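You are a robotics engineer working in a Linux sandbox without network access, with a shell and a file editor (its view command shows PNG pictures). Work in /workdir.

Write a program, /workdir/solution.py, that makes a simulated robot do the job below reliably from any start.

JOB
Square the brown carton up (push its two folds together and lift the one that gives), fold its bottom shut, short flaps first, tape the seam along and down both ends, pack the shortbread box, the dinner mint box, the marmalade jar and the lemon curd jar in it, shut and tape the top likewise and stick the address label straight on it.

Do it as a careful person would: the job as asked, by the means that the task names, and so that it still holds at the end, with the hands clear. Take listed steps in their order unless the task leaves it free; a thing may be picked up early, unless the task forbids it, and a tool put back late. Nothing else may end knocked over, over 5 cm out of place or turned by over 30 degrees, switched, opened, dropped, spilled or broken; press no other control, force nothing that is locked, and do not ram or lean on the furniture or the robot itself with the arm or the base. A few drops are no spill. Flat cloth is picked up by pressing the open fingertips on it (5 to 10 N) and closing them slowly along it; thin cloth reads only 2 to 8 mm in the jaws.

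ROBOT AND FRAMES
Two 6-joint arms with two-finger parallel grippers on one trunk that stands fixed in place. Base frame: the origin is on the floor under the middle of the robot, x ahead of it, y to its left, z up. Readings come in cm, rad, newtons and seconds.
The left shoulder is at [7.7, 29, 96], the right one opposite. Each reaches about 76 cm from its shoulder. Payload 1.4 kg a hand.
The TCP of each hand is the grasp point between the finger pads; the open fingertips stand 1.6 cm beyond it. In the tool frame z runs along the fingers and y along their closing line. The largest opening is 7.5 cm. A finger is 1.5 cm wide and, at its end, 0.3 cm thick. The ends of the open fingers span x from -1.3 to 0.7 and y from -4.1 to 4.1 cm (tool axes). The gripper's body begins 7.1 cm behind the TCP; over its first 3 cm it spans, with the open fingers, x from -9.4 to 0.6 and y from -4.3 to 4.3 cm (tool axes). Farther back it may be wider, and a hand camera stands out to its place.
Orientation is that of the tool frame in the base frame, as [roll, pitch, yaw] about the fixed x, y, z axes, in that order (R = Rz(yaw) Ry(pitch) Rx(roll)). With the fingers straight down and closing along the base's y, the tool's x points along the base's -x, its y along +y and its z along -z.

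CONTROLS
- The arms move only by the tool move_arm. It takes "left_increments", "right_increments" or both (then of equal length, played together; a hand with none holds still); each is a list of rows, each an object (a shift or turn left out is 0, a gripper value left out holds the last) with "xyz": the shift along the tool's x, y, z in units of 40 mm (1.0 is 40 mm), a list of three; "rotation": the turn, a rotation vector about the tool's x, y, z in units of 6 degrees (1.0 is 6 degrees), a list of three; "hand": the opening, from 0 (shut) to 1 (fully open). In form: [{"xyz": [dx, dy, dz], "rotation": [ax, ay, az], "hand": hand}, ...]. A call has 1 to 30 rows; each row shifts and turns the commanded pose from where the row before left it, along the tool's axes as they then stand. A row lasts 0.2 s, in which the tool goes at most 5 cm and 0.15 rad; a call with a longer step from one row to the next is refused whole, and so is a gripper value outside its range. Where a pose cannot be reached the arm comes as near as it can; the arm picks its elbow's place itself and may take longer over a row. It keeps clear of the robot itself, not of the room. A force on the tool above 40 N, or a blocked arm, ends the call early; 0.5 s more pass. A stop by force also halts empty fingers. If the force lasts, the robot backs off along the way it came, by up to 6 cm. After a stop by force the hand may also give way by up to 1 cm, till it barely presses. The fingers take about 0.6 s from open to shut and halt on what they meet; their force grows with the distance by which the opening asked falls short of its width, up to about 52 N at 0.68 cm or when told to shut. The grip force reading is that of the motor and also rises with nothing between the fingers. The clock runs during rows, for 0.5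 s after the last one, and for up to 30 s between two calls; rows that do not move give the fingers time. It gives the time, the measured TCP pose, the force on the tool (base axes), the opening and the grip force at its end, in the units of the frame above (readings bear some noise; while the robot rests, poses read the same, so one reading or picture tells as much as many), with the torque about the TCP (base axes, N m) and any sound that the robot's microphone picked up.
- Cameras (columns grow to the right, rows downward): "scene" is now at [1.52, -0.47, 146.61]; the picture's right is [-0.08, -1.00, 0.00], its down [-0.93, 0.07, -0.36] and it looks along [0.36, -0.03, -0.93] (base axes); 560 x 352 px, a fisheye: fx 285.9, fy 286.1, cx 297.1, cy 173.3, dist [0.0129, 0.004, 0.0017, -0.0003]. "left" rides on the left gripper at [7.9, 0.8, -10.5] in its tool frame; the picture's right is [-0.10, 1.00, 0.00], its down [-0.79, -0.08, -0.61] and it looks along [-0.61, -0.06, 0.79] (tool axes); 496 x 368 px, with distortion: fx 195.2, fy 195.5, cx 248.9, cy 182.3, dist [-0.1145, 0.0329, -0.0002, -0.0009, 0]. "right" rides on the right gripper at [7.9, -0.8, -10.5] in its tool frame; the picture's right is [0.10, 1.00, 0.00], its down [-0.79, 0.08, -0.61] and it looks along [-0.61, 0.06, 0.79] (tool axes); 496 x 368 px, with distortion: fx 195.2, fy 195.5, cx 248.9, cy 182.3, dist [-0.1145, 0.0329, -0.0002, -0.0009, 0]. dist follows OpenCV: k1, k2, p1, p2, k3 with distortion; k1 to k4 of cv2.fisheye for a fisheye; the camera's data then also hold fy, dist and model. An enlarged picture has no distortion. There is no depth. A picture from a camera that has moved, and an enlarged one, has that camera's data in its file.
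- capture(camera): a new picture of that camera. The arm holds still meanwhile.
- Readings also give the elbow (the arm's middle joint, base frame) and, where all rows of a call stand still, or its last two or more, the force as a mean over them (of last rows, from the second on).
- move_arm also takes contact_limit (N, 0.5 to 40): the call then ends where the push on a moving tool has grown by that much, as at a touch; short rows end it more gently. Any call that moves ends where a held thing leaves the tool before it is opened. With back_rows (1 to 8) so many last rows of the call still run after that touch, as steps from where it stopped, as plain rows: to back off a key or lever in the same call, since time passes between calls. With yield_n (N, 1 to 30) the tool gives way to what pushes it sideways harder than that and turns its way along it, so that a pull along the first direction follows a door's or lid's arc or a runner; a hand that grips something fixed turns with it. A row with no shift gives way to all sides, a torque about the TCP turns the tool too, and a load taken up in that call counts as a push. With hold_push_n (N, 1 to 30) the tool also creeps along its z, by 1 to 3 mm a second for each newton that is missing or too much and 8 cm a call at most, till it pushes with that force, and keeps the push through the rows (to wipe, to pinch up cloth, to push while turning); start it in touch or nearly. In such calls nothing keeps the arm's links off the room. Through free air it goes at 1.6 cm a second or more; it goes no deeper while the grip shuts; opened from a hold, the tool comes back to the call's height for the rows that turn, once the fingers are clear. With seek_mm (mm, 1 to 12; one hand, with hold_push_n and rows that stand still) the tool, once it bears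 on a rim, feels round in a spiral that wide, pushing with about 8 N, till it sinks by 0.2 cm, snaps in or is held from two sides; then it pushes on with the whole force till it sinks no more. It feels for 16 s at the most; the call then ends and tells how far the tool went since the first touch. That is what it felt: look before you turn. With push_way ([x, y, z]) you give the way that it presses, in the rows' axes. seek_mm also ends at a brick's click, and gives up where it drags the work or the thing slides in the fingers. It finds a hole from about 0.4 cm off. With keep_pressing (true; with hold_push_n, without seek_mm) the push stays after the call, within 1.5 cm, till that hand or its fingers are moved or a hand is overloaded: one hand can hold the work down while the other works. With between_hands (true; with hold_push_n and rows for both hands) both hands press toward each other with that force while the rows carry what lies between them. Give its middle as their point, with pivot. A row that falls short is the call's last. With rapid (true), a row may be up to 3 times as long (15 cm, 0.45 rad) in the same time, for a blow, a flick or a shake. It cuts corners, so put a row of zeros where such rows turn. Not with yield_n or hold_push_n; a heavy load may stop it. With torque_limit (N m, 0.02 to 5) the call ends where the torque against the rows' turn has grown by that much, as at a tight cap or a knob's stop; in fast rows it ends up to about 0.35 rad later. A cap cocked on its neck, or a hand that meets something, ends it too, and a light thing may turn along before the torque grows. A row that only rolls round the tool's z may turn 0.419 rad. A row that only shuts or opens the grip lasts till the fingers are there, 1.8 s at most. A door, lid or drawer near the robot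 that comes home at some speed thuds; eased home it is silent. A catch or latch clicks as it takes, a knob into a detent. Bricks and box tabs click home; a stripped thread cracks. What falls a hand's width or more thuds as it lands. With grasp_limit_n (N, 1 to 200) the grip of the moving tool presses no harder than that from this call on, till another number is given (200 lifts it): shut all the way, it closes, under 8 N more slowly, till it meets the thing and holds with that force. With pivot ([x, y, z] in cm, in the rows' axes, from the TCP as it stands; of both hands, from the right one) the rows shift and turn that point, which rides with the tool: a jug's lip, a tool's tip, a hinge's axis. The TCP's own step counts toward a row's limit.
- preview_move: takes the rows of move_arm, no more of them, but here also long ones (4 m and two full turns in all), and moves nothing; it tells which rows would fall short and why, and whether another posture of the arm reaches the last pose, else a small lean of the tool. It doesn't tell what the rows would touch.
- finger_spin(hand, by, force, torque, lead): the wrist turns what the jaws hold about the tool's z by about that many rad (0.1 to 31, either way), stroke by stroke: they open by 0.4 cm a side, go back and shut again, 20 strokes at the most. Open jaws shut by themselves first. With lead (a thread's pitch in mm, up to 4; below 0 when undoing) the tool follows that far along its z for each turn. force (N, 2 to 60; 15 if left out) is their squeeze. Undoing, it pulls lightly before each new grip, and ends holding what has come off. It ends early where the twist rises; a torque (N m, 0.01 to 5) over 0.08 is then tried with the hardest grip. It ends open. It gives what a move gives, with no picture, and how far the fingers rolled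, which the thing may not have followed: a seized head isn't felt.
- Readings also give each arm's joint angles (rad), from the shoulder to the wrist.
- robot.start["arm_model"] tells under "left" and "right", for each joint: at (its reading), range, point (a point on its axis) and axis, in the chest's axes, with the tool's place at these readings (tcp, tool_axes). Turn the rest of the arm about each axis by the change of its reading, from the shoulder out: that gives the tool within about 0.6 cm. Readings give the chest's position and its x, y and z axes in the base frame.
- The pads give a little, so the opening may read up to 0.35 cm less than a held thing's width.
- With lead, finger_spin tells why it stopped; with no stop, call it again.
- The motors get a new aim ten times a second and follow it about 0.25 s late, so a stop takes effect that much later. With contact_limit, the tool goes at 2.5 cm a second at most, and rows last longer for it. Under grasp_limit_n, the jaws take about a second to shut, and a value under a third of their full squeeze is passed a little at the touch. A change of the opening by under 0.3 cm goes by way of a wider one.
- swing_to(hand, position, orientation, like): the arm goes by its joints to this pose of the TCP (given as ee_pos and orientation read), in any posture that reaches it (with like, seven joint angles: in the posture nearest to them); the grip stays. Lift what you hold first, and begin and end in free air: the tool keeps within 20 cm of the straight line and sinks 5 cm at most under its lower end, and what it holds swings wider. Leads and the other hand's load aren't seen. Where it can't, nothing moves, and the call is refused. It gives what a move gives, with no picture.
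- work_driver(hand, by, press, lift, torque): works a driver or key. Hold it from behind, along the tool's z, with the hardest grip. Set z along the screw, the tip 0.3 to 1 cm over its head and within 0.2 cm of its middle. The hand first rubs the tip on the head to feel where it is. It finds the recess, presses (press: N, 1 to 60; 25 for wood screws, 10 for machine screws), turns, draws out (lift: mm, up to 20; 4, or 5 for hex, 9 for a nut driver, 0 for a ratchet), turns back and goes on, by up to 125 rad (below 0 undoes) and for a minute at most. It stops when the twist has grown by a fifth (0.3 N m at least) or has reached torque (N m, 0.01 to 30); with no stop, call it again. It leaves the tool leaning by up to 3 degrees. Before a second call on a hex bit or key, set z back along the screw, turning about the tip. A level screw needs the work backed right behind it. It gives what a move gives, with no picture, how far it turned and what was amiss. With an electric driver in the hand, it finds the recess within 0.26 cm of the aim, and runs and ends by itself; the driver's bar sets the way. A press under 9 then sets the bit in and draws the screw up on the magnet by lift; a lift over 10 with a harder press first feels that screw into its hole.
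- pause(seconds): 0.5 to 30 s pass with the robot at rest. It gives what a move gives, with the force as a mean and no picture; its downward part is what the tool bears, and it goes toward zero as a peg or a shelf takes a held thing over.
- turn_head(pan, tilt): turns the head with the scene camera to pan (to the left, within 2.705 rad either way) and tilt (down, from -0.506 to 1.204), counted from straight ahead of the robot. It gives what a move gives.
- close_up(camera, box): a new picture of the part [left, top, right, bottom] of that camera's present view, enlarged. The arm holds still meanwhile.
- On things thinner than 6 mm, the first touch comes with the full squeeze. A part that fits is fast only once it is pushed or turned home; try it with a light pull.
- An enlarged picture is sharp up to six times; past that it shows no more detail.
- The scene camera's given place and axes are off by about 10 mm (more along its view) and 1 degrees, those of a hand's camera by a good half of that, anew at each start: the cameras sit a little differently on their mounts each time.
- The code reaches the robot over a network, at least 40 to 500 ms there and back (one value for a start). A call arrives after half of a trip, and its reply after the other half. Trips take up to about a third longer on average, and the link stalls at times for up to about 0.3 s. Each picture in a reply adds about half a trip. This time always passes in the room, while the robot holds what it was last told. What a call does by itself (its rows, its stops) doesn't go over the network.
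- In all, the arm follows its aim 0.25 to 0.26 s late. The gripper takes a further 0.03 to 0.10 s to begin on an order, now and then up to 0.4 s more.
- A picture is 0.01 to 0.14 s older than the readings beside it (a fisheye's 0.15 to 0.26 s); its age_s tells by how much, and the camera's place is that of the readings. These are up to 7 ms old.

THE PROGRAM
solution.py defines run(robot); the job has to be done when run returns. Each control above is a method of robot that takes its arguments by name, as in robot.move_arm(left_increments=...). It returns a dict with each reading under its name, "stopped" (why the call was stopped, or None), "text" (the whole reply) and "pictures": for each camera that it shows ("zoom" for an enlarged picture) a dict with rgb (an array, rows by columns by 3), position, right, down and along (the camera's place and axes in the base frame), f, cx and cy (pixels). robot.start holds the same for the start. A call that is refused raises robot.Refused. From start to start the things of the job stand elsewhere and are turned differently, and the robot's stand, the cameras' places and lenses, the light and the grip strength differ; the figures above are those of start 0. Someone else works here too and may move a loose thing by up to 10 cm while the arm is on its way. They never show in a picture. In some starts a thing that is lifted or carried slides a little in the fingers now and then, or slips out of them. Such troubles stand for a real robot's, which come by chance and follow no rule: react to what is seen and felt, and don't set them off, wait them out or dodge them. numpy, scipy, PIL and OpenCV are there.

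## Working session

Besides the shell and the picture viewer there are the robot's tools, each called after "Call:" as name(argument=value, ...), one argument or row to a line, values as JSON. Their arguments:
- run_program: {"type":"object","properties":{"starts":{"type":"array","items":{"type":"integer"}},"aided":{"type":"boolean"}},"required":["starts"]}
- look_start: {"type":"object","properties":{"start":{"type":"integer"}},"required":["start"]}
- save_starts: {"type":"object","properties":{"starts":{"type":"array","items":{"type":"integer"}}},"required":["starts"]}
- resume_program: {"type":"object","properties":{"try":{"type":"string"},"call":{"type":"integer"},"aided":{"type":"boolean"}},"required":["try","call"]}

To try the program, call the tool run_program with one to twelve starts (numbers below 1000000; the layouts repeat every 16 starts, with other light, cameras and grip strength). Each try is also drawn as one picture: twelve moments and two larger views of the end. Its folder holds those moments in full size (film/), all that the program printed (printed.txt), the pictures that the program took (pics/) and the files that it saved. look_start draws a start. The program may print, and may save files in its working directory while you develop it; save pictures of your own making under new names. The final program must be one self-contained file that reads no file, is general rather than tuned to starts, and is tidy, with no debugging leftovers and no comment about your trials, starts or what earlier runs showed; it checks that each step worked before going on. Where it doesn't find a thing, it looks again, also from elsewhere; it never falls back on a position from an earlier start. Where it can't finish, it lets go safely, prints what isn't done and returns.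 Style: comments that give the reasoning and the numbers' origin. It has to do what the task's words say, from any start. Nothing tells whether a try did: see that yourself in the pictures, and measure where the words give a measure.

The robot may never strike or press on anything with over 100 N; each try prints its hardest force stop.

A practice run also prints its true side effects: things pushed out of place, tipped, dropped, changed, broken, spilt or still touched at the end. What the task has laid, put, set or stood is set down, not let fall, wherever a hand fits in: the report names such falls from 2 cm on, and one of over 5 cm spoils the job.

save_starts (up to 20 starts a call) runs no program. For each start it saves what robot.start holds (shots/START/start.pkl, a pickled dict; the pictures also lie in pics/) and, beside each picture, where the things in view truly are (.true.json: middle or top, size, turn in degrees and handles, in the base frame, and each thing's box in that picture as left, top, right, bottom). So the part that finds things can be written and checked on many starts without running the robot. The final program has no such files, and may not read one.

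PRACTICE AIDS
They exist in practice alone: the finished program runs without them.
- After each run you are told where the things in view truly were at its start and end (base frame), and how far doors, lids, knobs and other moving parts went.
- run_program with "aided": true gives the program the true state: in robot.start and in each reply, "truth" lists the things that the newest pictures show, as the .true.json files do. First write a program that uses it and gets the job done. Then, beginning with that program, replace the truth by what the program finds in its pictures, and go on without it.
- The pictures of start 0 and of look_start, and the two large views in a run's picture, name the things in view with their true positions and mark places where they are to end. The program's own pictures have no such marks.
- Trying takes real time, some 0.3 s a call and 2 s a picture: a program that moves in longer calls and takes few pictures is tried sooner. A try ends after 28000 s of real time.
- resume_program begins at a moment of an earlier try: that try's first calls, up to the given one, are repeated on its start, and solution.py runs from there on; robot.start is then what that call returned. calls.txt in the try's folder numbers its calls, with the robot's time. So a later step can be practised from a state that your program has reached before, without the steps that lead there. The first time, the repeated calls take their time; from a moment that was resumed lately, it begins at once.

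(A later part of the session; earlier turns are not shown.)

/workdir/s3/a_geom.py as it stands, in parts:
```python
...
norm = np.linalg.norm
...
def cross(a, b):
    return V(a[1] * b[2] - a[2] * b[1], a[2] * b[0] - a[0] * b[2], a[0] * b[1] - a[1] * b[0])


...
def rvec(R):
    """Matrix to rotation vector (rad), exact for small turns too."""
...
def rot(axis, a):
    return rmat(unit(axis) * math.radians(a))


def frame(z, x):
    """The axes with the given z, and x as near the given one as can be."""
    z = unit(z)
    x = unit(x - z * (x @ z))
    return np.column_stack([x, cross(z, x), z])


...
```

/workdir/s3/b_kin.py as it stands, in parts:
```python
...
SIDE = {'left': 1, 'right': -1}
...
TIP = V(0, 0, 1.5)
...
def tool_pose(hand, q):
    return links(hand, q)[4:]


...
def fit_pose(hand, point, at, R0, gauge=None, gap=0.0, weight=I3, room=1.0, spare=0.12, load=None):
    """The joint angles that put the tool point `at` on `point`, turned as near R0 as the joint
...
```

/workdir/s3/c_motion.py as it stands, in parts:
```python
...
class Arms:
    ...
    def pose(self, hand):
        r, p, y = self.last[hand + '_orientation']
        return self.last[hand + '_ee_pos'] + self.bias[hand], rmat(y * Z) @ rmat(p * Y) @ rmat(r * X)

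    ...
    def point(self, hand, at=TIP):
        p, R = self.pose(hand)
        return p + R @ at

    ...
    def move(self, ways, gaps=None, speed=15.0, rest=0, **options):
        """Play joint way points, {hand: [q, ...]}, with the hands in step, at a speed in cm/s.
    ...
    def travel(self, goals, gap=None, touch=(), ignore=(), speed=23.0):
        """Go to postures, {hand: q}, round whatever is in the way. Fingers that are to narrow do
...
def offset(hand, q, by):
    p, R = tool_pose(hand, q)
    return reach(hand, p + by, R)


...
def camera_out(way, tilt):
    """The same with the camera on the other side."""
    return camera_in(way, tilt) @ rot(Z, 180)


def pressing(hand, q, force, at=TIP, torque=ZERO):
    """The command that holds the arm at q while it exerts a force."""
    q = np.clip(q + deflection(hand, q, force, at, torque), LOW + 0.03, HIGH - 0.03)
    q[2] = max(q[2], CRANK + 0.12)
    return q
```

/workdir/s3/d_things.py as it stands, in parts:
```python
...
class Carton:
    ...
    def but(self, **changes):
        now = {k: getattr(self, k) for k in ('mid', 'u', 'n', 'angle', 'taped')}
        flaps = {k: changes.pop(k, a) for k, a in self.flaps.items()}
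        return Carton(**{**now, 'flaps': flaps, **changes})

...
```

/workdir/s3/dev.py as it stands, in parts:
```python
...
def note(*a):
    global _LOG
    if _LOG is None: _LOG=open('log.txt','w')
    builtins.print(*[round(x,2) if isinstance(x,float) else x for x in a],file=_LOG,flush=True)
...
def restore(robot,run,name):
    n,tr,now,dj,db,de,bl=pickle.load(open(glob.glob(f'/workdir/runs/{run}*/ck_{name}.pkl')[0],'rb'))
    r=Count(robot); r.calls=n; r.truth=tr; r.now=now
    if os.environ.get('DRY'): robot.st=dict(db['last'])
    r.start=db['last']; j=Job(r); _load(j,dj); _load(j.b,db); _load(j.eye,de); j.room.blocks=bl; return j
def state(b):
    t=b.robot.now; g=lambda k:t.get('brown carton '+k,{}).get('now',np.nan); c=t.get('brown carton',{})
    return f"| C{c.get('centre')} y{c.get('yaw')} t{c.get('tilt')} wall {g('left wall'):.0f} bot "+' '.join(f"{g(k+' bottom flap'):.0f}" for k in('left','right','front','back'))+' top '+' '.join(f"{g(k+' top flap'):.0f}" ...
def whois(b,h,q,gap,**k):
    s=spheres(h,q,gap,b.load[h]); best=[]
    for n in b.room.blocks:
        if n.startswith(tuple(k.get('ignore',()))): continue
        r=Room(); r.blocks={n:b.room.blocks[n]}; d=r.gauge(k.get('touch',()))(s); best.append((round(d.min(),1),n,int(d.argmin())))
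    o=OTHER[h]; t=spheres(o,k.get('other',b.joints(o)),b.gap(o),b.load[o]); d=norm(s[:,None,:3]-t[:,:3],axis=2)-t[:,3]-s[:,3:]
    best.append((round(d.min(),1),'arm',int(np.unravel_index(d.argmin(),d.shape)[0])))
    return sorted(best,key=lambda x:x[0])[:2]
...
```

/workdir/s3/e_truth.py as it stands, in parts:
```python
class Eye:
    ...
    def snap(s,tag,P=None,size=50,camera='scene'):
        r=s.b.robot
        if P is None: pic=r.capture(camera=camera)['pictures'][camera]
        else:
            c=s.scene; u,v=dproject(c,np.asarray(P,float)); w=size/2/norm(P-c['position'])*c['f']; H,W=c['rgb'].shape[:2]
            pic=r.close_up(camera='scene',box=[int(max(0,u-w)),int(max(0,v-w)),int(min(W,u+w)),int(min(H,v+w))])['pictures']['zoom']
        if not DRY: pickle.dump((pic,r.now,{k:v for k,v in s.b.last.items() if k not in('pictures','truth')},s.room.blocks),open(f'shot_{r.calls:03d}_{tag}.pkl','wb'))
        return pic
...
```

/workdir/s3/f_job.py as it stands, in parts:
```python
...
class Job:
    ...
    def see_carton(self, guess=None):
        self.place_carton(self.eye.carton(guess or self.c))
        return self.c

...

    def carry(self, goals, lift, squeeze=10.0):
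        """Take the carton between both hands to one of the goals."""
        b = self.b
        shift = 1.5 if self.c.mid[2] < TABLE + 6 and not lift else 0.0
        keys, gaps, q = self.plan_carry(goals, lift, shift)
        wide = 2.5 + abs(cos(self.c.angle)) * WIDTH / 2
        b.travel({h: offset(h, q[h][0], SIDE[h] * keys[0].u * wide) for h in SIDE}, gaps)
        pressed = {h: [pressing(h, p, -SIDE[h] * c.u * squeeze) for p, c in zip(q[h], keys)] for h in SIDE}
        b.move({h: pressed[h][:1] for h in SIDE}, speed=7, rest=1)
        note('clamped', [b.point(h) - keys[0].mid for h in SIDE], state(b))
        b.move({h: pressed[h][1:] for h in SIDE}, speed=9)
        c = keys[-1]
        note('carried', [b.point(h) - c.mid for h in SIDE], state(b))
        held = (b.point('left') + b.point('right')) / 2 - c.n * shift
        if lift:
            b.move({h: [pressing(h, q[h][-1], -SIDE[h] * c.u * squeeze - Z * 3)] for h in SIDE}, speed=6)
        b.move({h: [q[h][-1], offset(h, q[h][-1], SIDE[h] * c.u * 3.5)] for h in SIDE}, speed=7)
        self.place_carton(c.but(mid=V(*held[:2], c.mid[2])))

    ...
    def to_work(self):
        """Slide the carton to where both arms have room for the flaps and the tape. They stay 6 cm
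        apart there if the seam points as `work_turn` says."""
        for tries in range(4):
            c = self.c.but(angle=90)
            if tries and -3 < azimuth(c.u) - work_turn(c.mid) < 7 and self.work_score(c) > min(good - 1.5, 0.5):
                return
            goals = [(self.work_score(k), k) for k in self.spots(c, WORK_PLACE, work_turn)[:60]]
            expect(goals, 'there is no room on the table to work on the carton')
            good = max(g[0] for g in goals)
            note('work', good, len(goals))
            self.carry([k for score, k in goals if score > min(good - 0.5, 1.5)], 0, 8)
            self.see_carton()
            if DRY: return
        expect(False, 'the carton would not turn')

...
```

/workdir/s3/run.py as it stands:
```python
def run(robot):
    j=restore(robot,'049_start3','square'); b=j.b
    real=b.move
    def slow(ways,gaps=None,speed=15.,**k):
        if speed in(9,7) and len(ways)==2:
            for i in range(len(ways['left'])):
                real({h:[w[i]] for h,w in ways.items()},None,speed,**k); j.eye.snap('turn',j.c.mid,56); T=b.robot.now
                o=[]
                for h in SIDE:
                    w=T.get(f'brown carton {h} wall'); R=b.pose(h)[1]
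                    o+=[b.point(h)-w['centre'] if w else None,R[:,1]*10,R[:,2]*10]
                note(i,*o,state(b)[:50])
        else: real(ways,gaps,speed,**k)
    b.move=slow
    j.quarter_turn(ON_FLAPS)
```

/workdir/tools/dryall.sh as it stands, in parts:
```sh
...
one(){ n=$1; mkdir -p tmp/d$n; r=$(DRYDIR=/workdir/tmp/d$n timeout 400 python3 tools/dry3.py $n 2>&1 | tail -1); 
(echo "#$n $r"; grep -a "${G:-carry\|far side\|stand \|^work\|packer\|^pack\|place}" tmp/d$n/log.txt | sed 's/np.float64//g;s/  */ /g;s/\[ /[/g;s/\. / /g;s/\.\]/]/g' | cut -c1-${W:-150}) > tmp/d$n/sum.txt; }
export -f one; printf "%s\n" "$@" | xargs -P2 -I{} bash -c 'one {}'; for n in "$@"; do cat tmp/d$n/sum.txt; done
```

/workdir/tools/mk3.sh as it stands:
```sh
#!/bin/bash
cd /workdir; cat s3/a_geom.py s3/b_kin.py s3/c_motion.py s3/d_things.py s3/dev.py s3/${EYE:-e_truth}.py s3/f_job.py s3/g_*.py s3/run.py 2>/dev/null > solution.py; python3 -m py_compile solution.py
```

View /workdir/tmp/s.png

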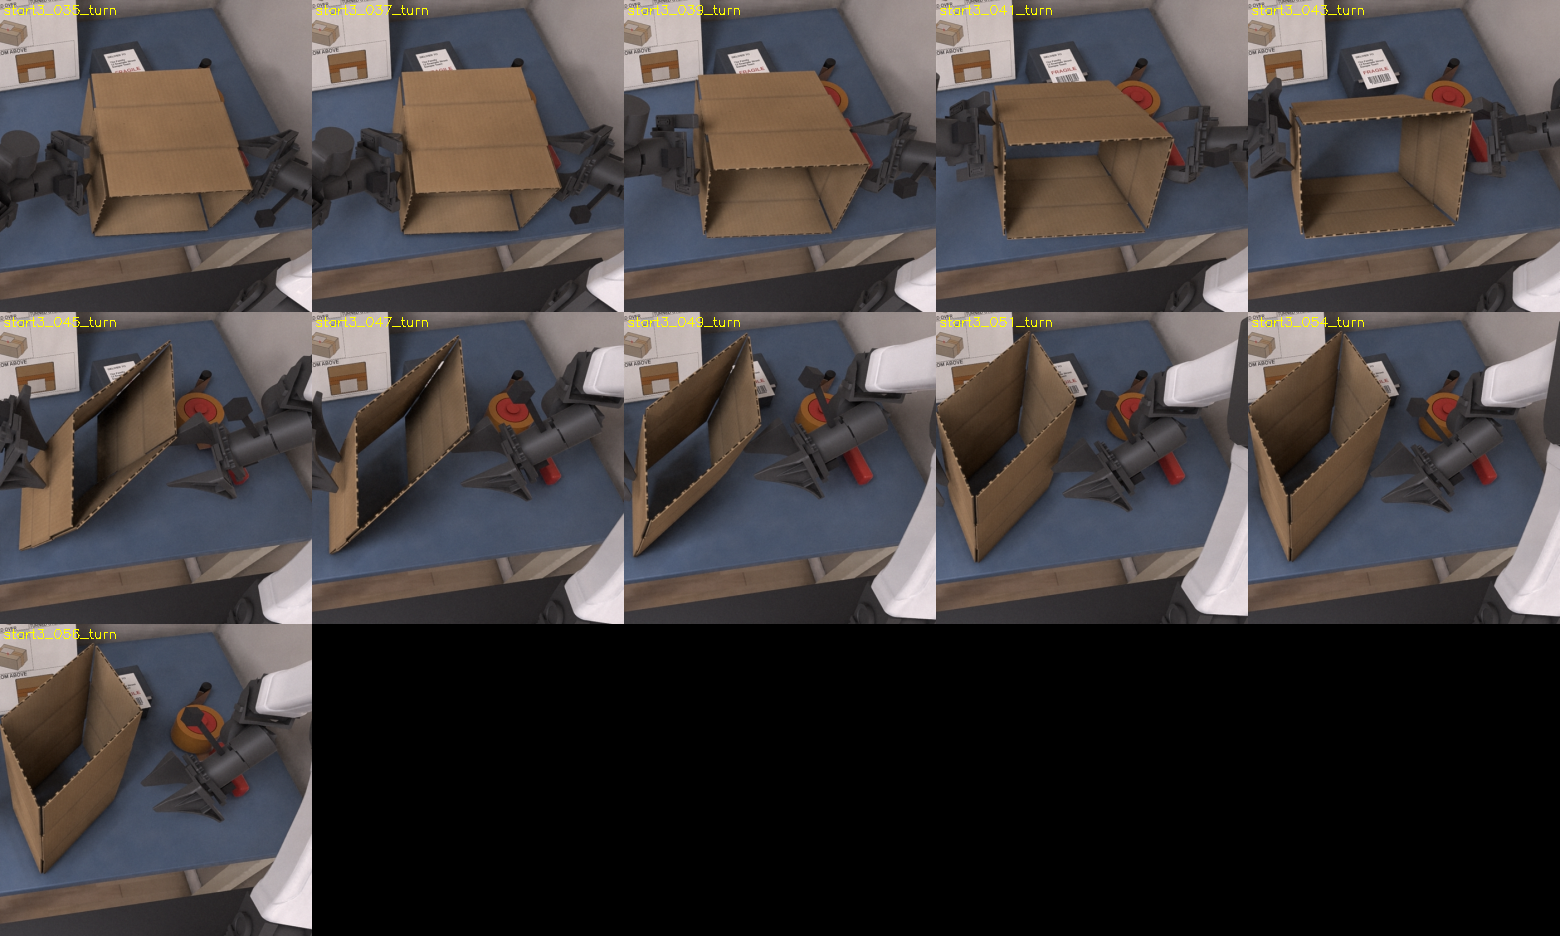

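```bash
cd /workdir; sed -i 's/def carry(self, goals, lift, squeeze=10.0):/def carry(self, goals, lift):/; s/^        shift = 1.5 if self.c.mid\[2\] < TABLE + 6 and not lift else 0.0/&\n        # The open tube buckles sideways under more than a few newtons.\n        squeeze = 10 if self.c.taped else 4.5/; s/\], 0, 8)$/], 0)/' s3/f_job.py; sed -i 's/    j.quarter_turn(ON_FLAPS)/    j.quarter_turn(ON_FLAPS); j.see_carton(); j.to_work()/' s3/run.py; tools/mk3.sh; grep -n "squeeze = \|1.5)\], 0" s3/f_job.py
```

```text
243:        squeeze = 10 if self.c.taped else 4.5
302:            self.carry([k for score, k in goals if score > min(good - 0.5, 1.5)], 0)
```

Call:
resume_program(
  try="049_start3",
  call=31,
  aided=true,
)

```text
start 3: the program crashed; ended at 92 s after 42 calls; force stops 0; side effects: none; picture: runs/051_start3/film.png
truly, at the start (base frame, cm): shortbread box middle [39.6, 16.0, 75.8], turned 178.0 degrees; brown carton inside top [39.2, -6.7, 82.8], turned -98.0 degrees; dinner mint box middle [63.6, 9.5, 75.5], turned 110.0 degrees; marmalade jar middle [58.4, 21.0, 77.0], turned 179.0 degrees; lemon curd jar middle [40.1, 25.6, 77.0], turned 11.0 degrees; address label middle [67.1, -29.1, 81.5], turned -84.0 degrees; brown carton front bottom flap middle [34.4, -6.0, 74.2], turned to 0.0 degrees (shut 90.0, open 0.0); brown carton left bottom flap middle [35.3, -2.6, 74.9], turned to 0.0 degrees (shut 90.0, open 0.0); brown carton back bottom flap middle [31.9, -22.8, 75.2], turned to 0.0 degrees (shut 90.0, open 0.0); brown carton left wall middle [44.2, -3.9, 74.9], turned to 2.0 degrees (shut 90.0, open 0.0); brown carton back wall middle [41.1, -24.2, 75.2], turned to 178.0 degrees (shut 90.0, open 0.0); brown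 carton front top flap middle [52.9, -8.8, 74.2], turned to 0.0 degrees (shut 90.0, open 0.0); brown carton left top flap middle [53.1, -5.2, 74.9], turned to 0.0 degrees (shut 90.0, open 0.0); brown carton back top flap middle [50.4, -25.6, 75.2], turned to 0.0 degrees (shut 90.0, open 0.0); microwave timer dial middle [53.0, 41.7, 100.7], turned to 0.0 degrees (shut 0.0, open 300.0); microwave power dial middle [53.0, 41.7, 110.4], turned to 180.0 degrees (shut 0.0, open 180.0)
truly, at the end (base frame, cm): brown carton middle [33.4, -14.7, 74.2], turned -66.0 degrees; shortbread box middle [39.6, 16.0, 75.8], turned 178.0 degrees; brown carton inside top [29.3, -16.6, 82.8], turned -66.0 degrees; dinner mint box middle [63.6, 9.5, 75.5], turned 110.0 degrees; marmalade jar middle [58.4, 21.0, 77.0], turned 179.0 degrees; lemon curd jar middle [40.1, 25.6, 77.0], turned 11.0 degrees; address label middle [67.1, -29.1, 81.5], turned -84.0 degrees; brown carton left wall middle [30.1, -7.5, 81.8], turned to 60.1 degrees (shut 90.0, open 0.0); brown carton right wall middle [40.1, -29.7, 81.7], turned to 60.1 degrees (shut 90.0, open 0.0); brown carton right top flap middle [48.3, -25.9, 81.7], turned to 1.3 degrees (shut 90.0, open 0.0); brown carton left bottom flap middle [21.9, -11.2, 81.8], turned to 0.0 degrees (shut 90.0, open 0.0); brown carton left top flap middle [38.3, -3.9, 81.8], turned to 1.5 degrees (shut 90.0, open 0.0); brown carton right bottom flap middle [31.9, -33.3, 81.7], turned to 1.0 degrees (shut 90.0, open 0.0); brown carton back wall middle [36.8, -22.4, 89.3], turned to 119.9 degrees (shut 90.0, open 0.0); brown carton back top flap middle [45.4, -18.6, 89.3], turned to -0.6 degrees (shut 90.0, open 0.0); red tape gun middle [53.5, -45.7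, 76.9], turned 5.0 degrees
truly, parts that move: brown carton front bottom flap turns from 90 (shut) to 0 (open) degrees: 0 at the start, 0 to 0.3 on the way, 0.3 at the end; brown carton left bottom flap turns from 90 (shut) to 0 (open) degrees: 0 at the start, 0 to 0 on the way, 0 at the end; brown carton back bottom flap turns from 90 (shut) to 0 (open) degrees: 0 at the start, 0 to 0 on the way, 0 at the end; brown carton left wall turns from 90 (shut) to 0 (open) degrees: 2 at the start, 2 to 92.5 on the way, 60.1 at the end; brown carton back wall turns from 90 (shut) to 0 (open) degrees: 178 at the start, 87.5 to 178 on the way, 119.9 at the end; brown carton front top flap turns from 90 (shut) to 0 (open) degrees: 0 at the start, 0 to 1 on the way, 0.7 at the end; brown carton left top flap turns from 90 (shut) to 0 (open) degrees: 0 at the start, 0 to 2.3 on the way, 1.5 at the end; brown carton back top flap turns from 90 (shut) to 0 (open) degrees: 0 at the start, -0.8 to 0 on the way, -0.6 at the end
Traceback (most recent call last):
  File "solution.py", line 1442, in run
    j.quarter_turn(ON_FLAPS); j.see_carton(); j.to_work()
                                              ~~~~~~~~~^^
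  File "solution.py", line 970, in to_work
    self.carry([k for score, k in goals if score > min(good - 0.5, 1.5)], 0)
    ~~~~~~~~~~^^^^^^^^^^^^^^^^^^^^^^^^^^^^^^^^^^^^^^^^^^^^^^^^^^^^^^^^^^^^^^
  File "solution.py", line 914, in carry
    b.travel({h: offset(h, q[h][0], SIDE[h] * keys[0].u * wide) for h in SIDE}, gaps)
    ~~~~~~~~^^^^^^^^^^^^^^^^^^^^^^^^^^^^^^^^^^^^^^^^^^^^^^^^^^^^^^^^^^^^^^^^^^^^^^^^^
  File "solution.py", line 387, in travel
    ways = {h: path(h, goals[OTHER[h]]) for h in goals}
               ~~~~^^^^^^^^^^^^^^^^^^^^
  File "solution.py", line 376, in path
    return find_path(h, self.told[h], goals[h], self.gauge(h, touch, ignore, other), self.gap(h), self.load[h])
  File "solution.py", line 268, in find_path
    raise Failed(f'no free way for the {hand} arm')
<run_path>.Failed: no free way for the right arm
```

```bash
cd /workdir; cat runs/051_start3/log.txt | sed 's/np.float64//g;s/array//g;s/  */ /g;s/\[ /[/g;s/\. / /g;s/ bot.*//' | cut -c1-200
```

```text
carry [36 -8 87.6] 88 0.21 [7.5, 7.5]
0 [-0.5 0.8 1 ] [6.2 -0.8 7.8] [2.7 -9.1 -3.1] [-1.1 -0.2 -0 ] [4 -0.6 9.1] [7.8 5.5 -3.1] | C[41.4, -27.2, 74.2] y-97.0 t0 wall 90
clamped [([2 , 12.3, 1.1]), ([-1.7, -13 , 0 ])] | C[41.4, -27.2, 74.2] y-97.0 t0 wall 90
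0 [-0.4 0.9 1.2] [6.3 -1 7.7] [2.7 -9 -3.4] [-1.1 -0.2 1.8] [4.1 -0.6 9.1] [7.7 5.5 -3.1] | C[41.2, -26.9, 74.2] y-97.0 t1 wall 90
1 [0.1 1 1.6] [8.1 -1.1 5.8] [2 -8.7 -4.4] [-0.7 -0.1 2.5] [6.3 -0.8 7.7] [6.1 6.6 -4.4] | C[38.1, -23.6, 77.3] y-96.0 t14 wall 90
2 [0.6 1.1 1.8] [9.3 -1 3.5] [1 -8.6 -5 ] [-0.1 -0.1 2.9] [8 -0.8 5.9] [4.8 6.7 -5.6] | C[34.9, -20.4, 80.2] y-95.0 t28 wall 90
3 [1.1 1 1.9] [9.9 -0.9 1 ] [-0.2 -8.5 -5.3] [0.2 -0.2 2.9] [9.3 -0.7 3.6] [3.1 6.9 -6.6] | C[32.3, -17.2, 82.4] y-94.0 t39 wall 89
4 [1 0.2 2.5] [9.8 -0.8 -1.8] [-1.6 -8.5 -5.1] [-4.7 -0.9 2.9] [9.9 -0.8 1 ] [1.3 7.1 -6.9] | C[33.2, -12.1, 83.6] y-79.0 t44 wall 69
5 [-3.4 -0.5 8.7] [9.1 -0.7 -4.1] [-2.8 -8.5 -4.5] [-3.1 -0.7 2.7] [9.8 -0.5 -1.7] [-0.8 7.5 -6.5] | C[39.5, -8.7, 77.8] y-94.0 t16 wall 61
6 [-4 -1.9 8.9] [7.8 -0.8 -6.2] [-3.7 -8.6 -3.5] [0.3 -1.7 2.7] [9.1 -0.2 -4.2] [-2.6 7.6 -6 ] | C[38.8, -3.0, 76.8] y-104.0 t13 wall 51
7 [-3.9 -1.7 7.7] [7.8 -0.8 -6.2] [-3.6 -8.6 -3.5] [1 -1.4 1.4] [9.1 -0.2 -4.2] [-2.6 7.6 -6 ] | C[38.6, -2.9, 76.7] y-105.0 t12 wall 48
carried [([0.7, 10.9, 1.9]), ([-0.5, -11.9, 0.4])] | C[38.6, -2.9, 76.7] y-105.0 t12 wall 48
0 [-3.7 -0.8 6.2] [7.7 -0.4 -6.3] [-3.6 -8.5 -3.9] [1.3 -2.1 2.1] [9.1 -0.3 -4.2] [-2.6 7.4 -6.2] | C[38.3, -2.9, 75.8] y-106.0 t8 wall 53
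1 [-4.3 2.3 5.5] [7.6 -0.3 -6.4] [-3.7 -8.4 -4 ] [0.7 -5.6 5.7] [9.1 -0.4 -4.2] [-2.5 7.6 -6.1] | C[38.5, -2.9, 74.2] y-104.0 t0 wall 65
 see [37.7 -6.4 82.1] 66.2 65 off [1.6 2.1 -21.8 -5.5] res 7.9 4 [0, 0, 0, 0]
work 3.0 60
carry [38 -18 82.1] 121 0.15 [7.5, 7.5]
0 [2.2 -0.1 0 ] [9.1 -4.1 0 ] [-3.5 -7.9 -5.1] [1.4 0.1 -4.7] [8.6 -3.8 3.4] [5.1 6.8 -5.3] | C[36.9, -4.0, 76.5] y-112.0 t11 wall 60
clamped [([4.8, 10.8, 0.4]), ([-4.9, -11.2, 0.1])] | C[36.9, -4.0, 76.5] y-112.0 t11 wall 60
0 [2.2 0.3 -0.2] [9.8 -2 0 ] [-1.7 -8.5 -5 ] [1.6 0.7 -5.6] [9.3 -1.7 3.2] [3.4 7.1 -6.2] | C[36.1, -6.9, 77.0] y-100.0 t13 wall 55
1 [2.3 0.7 -0.3] [10 0.4 0.2] [0.5 -8.6 -5.1] [1.5 1.1 -5.1] [9.5 0.5 3.2] [1.7 7.7 -6.1] | C[36.0, -9.9, 77.0] y-87.0 t12 wall 57
2 [2.3 0.8 0.1] [9.6 2.8 0.2] [2.6 -8.3 -4.9] [1.6 1.9 -4.3] [9.1 2.7 3.1] [-0.2 7.9 -6.1] | C[36.1, -12.6, 77.2] y-74.0 t12 wall 54
3 [2.7 0.1 1.4] [8.6 5.1 0.1] [4.5 -7.6 -4.6] [4.7 3.5 -2.5] [8.3 4.7 3.1] [-1.5 7.2 -6.7] | C[34.3, -15.0, 76.8] y-69.0 t16 wall 52
carried [([-5.4, 9.5, 2.1]), ([5.4, -9.7, 0.4])] | C[34.3, -15.0, 76.8] y-69.0 t16 wall 52
0 [2.7 0.4 0.8] [8.6 5.1 0 ] [4.4 -7.4 -5.1] [4.5 1.6 -1 ] [8.1 4.8 3.4] [-1.2 7 -7 ] | C[33.4, -14.6, 75.3] y-65.0 t8 wall 53
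1 [-0.2 3 0.1] [8.6 5.1 0 ] [4.3 -7.3 -5.3] [6.1 -1.9 0.5] [8.1 4.6 3.5] [-0.9 7 -7.1] | C[33.4, -14.7, 74.2] y-66.0 t0 wall 60
 see [39.4 -18.9 81.8] 114.6 60 off [1.4 -0.8 -6 -0.4] res 7.55 4 [0, 0, 0, 0]
work 3.0 60
carry [40 -16 81.8] 124 0.18 [7.5, 0]
```

```bash
cd /workdir; cat > s3/run.py <<'E'
def run(robot):
    j=restore(robot,'049_start3','square'); b=j.b
    for kind,tilt,twist,gap in ((camera_in,42,65,7.5),(camera_in,60,65,7.5),(camera_out,65,-30,7.5),(None,40,20,0)):
        c=j.c.but(angle=90); q={}
        for h in SIDE:
            tips=c.mid+SIDE[h]*c.u*12.35
            if h=='left': R=rot(c.u,-45)@camera_out(-c.u,65)
            elif kind: R=rot(c.u,-twist)@kind(c.u,tilt)
            else: R=rot(c.u,-twist)@rot(cross(c.u,Z),tilt)@frame(-Z,-cross(c.u,Z))
            q[h]=fit_pose(h,tips,TIP,R,spare=.05)[0]; note('  fit',h,np.degrees(norm(rvec(tool_pose(h,q[h])[1]@R.T))),whois(b,h,q[h],7.5,touch=['box']))
        try:
            b.travel({h:offset(h,q[h],SIDE[h]*c.u*3) for h in SIDE},{'left':7.5,'right':gap})
        except Failed as e: note(e); continue
        for z in (0,2,5,5,5,0):
            b.move({h:[pressing(h,offset(h,q[h],Z*z),-SIDE[h]*c.u*10)] for h in SIDE},speed=8,rest=1); j.eye.snap('lift',c.mid,56); T=b.robot.now; o=[]
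            for h in SIDE:
                w=T.get(f'brown carton {h} wall'); o+=[b.point(h)-w['centre'] if w else None, w['centre'][2] if w else None]
            note(tilt,z,*o,b.pose('right')[1][:,2]*10,state(b)[:50])
        b.move({h:[q[h],offset(h,q[h],SIDE[h]*c.u*3.5)] for h in SIDE},speed=8); j.see_carton()
E
tools/mk3.sh
```

```text
(no output)
```

Call:
resume_program(
  try="049_start3",
  call=31,
  aided=true,
)

```text
start 3: the program ran to its end; ended at 62 s after 16 calls; force stops 0; side effects: none; picture: runs/052_start3/film.png
truly, at the start (base frame, cm): shortbread box middle [39.6, 16.0, 75.8], turned 178.0 degrees; brown carton inside top [39.2, -6.7, 82.8], turned -98.0 degrees; dinner mint box middle [63.6, 9.5, 75.5], turned 110.0 degrees; marmalade jar middle [58.4, 21.0, 77.0], turned 179.0 degrees; lemon curd jar middle [40.1, 25.6, 77.0], turned 11.0 degrees; address label middle [67.1, -29.1, 81.5], turned -84.0 degrees; brown carton front bottom flap middle [34.4, -6.0, 74.2], turned to 0.0 degrees (shut 90.0, open 0.0); brown carton left bottom flap middle [35.3, -2.6, 74.9], turned to 0.0 degrees (shut 90.0, open 0.0); brown carton back bottom flap middle [31.9, -22.8, 75.2], turned to 0.0 degrees (shut 90.0, open 0.0); brown carton left wall middle [44.2, -3.9, 74.9], turned to 2.0 degrees (shut 90.0, open 0.0); brown carton back wall middle [41.1, -24.2, 75.2], turned to 178.0 degrees (shut 90.0, open 0.0); brown carton front top flap middle [52.9, -8.8, 74.2], turned to 0.0 degrees (shut 90.0, open 0.0); brown carton left top flap middle [53.1, -5.2, 74.9], turned to 0.0 degrees (shut 90.0, open 0.0); brown carton back top flap middle [50.4, -25.6, 75.2], turned to 0.0 degrees (shut 90.0, open 0.0); microwave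 timer dial middle [53.0, 41.7, 100.7], turned to 0.0 degrees (shut 0.0, open 300.0); microwave power dial middle [53.0, 41.7, 110.4], turned to 180.0 degrees (shut 0.0, open 180.0)
truly, at the end (base frame, cm): brown carton middle [42.4, -23.8, 74.2], turned -87.0 degrees; shortbread box middle [39.6, 16.0, 75.8], turned 178.0 degrees; dinner mint box middle [63.6, 9.5, 75.5], turned 110.0 degrees; marmalade jar middle [58.4, 21.0, 77.0], turned 179.0 degrees; lemon curd jar middle [40.1, 25.6, 77.0], turned 11.0 degrees; address label middle [67.1, -29.1, 81.5], turned -84.0 degrees; brown carton right bottom flap middle [34.3, -39.0, 82.4], turned to -0.0 degrees (shut 90.0, open 0.0); brown carton left wall middle [41.8, -14.2, 82.6], turned to 73.0 degrees (shut 90.0, open 0.0); brown carton right wall middle [43.2, -38.5, 82.4], turned to 73.0 degrees (shut 90.0, open 0.0); brown carton left bottom flap middle [32.8, -14.7, 82.6], turned to 0.0 degrees (shut 90.0, open 0.0); brown carton left top flap middle [50.8, -13.7, 82.5], turned to 1.1 degrees (shut 90.0, open 0.0); brown carton back bottom flap middle [33.3, -29.3, 90.8], turned to 0.1 degrees (shut 90.0, open 0.0); brown carton back wall middle [42.7, -28.8, 90.8], turned to 107.0 degrees (shut 90.0, open 0.0); brown carton front bottom flap middle [33.0, -24.4, 74.2], turned to 0.2 degrees (shut 90.0, open 0.0); brown carton front top flap middle [51.8, -23.3, 74.2], turned to 0.7 degrees (shut 90.0, open 0.0); red tape gun middle [53.5, -45.7, 76.9], turned 5.0 degrees
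truly, parts that move: brown carton front bottom flap turns from 90 (shut) to 0 (open) degrees: 0 at the start, 0 to 0.3 on the way, 0.2 at the end; brown carton left bottom flap turns from 90 (shut) to 0 (open) degrees: 0 at the start, 0 to 0 on the way, 0 at the end; brown carton back bottom flap turns from 90 (shut) to 0 (open) degrees: 0 at the start, 0 to 0.1 on the way, 0.1 at the end; brown carton left wall turns from 90 (shut) to 0 (open) degrees: 2 at the start, 2 to 92.5 on the way, 73 at the end; brown carton back wall turns from 90 (shut) to 0 (open) degrees: 178 at the start, 87.5 to 178 on the way, 107 at the end; brown carton front top flap turns from 90 (shut) to 0 (open) degrees: 0 at the start, 0 to 0.8 on the way, 0.7 at the end; brown carton left top flap turns from 90 (shut) to 0 (open) degrees: 0 at the start, 0 to 1.1 on the way, 1.1 at the end; brown carton back top flap turns from 90 (shut) to 0 (open) degrees: 0 at the start, -0.8 to 0 on the way, -0.7 at the end
```

```bash
cd /workdir; cat runs/052_start3/log.txt | sed 's/np.float64//g;s/array//g;s/  */ /g;s/\[ /[/g;s/\. / /g;s/ bot.*//' | cut -c1-160
```

```text
 fit left 0.0 [(3.8, 'box flap left', 33), (4.1, 'box wall left', 35)]
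 fit right 0.0 [(0.8, 'box flap right', 56), (1.8, 'box flap far', 56)]
42 0 [-1 0.4 1.5] 82.9 [-2.1 -0.1 0.1] 83.1 [7.8 5.6 -3 ] | C[41.9, -26.9, 74.3] y-94.0 t1 wall 87
42 2 [-0.5 -0.4 1.8] 82.8 [-3.1 0.7 -8.3] 93.4 [7.3 6.1 -2.9] | C[40.1, -24.8, 79.7] y-85.0 t27 wall 50
42 5 [-0.3 -0.7 3.8] 85.4 [-6.6 0.9 -9.1] 96.9 [7.2 6.2 -2.9] | C[39.8, -25.1, 83.0] y-76.0 t33 wall 47
42 5 [-0.3 -0.7 3.8] 85.4 [-6.6 0.9 -9.1] 96.9 [7.2 6.3 -2.9] | C[39.8, -25.1, 83.0] y-76.0 t33 wall 47
42 5 [-0.3 -0.7 3.7] 85.5 [-6.6 0.9 -9.1] 96.9 [7.2 6.3 -2.9] | C[39.8, -25.1, 83.0] y-76.0 t33 wall 47
42 0 [-0.7 -1.1 3.1] 82.5 [-5.5 1.2 -10.8] 94.1 [7.2 6.3 -2.8] | C[41.1, -24.6, 80.0] y-81.0 t29 wall 43
 see [42.5 -26.3 82.5] 93.3 73 off [2 0.2 11.8 -0.4] res 0.05 4 [0, 0, 0, 0]
 fit left 0.0 [(5.0, 'table', 56), (5.6, 'box flap left', 32)]
 fit right 1.82 [(-2.2, 'gun handle', 28), (1.3, 'table', 31)]
no free way for the right arm
 fit left 0.0 [(5.0, 'table', 56), (5.6, 'box flap left', 32)]
 fit right 23.68 [(1.4, 'box wall right', 43), (1.5, 'box wall far', 43)]
no free way for the right arm
 fit left 0.0 [(5.0, 'table', 56), (5.6, 'box flap left', 32)]
 fit right 0.0 [(0.4, 'box wall right', 47), (0.4, 'box wall far', 47)]
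no free way for the right arm
```

```bash
cd /workdir; wc -l s3/*.py; cat tools/mk3.sh; cat s3/run_main.txt; ls runs | tail -8
```

```text
   84 s3/a_geom.py
  185 s3/b_kin.py
  170 s3/c_motion.py
  114 s3/d_things.py
   56 s3/dev.py
   59 s3/e_truth.py
  313 s3/f_job.py
   70 s3/g_1flaps.py
  193 s3/g_2tape.py
  183 s3/g_3pack.py
   19 s3/run.py
 1446 total
#!/bin/bash
cd /workdir; cat s3/a_geom.py s3/b_kin.py s3/c_motion.py s3/d_things.py s3/dev.py s3/${EYE:-e_truth}.py s3/f_job.py s3/g_*.py s3/run.py 2>/dev/null > solution.py; python3 -m py_compile solution.py
def run(robot):
    j=Job(Count(robot)); j.survey(); j.make_room(); save(j,'room'); j.square(); save(j,'square')
    j.quarter_turn(ON_FLAPS); j.see_carton(); save(j,'stand')
    j.to_work(); save(j,'work')
    j.fold_flaps(135); save(j,'flaps0')
    j.turn_gun(); save(j,'gun')
    j.tape(); save(j,'taped0')
    j.turn_over(); j.choose_packer(); save(j,'over')
    for n in SLOTS: j.pack(n); j.see_carton(); save(j,n[:4])
    j.to_work(); save(j,'work1')
    j.fold_flaps(117); save(j,'flaps1')
    j.tape(); save(j,'taped1')
048_start0
049_start0
049_start2
049_start3
049_start7
050_start3
051_start3
052_start3
```

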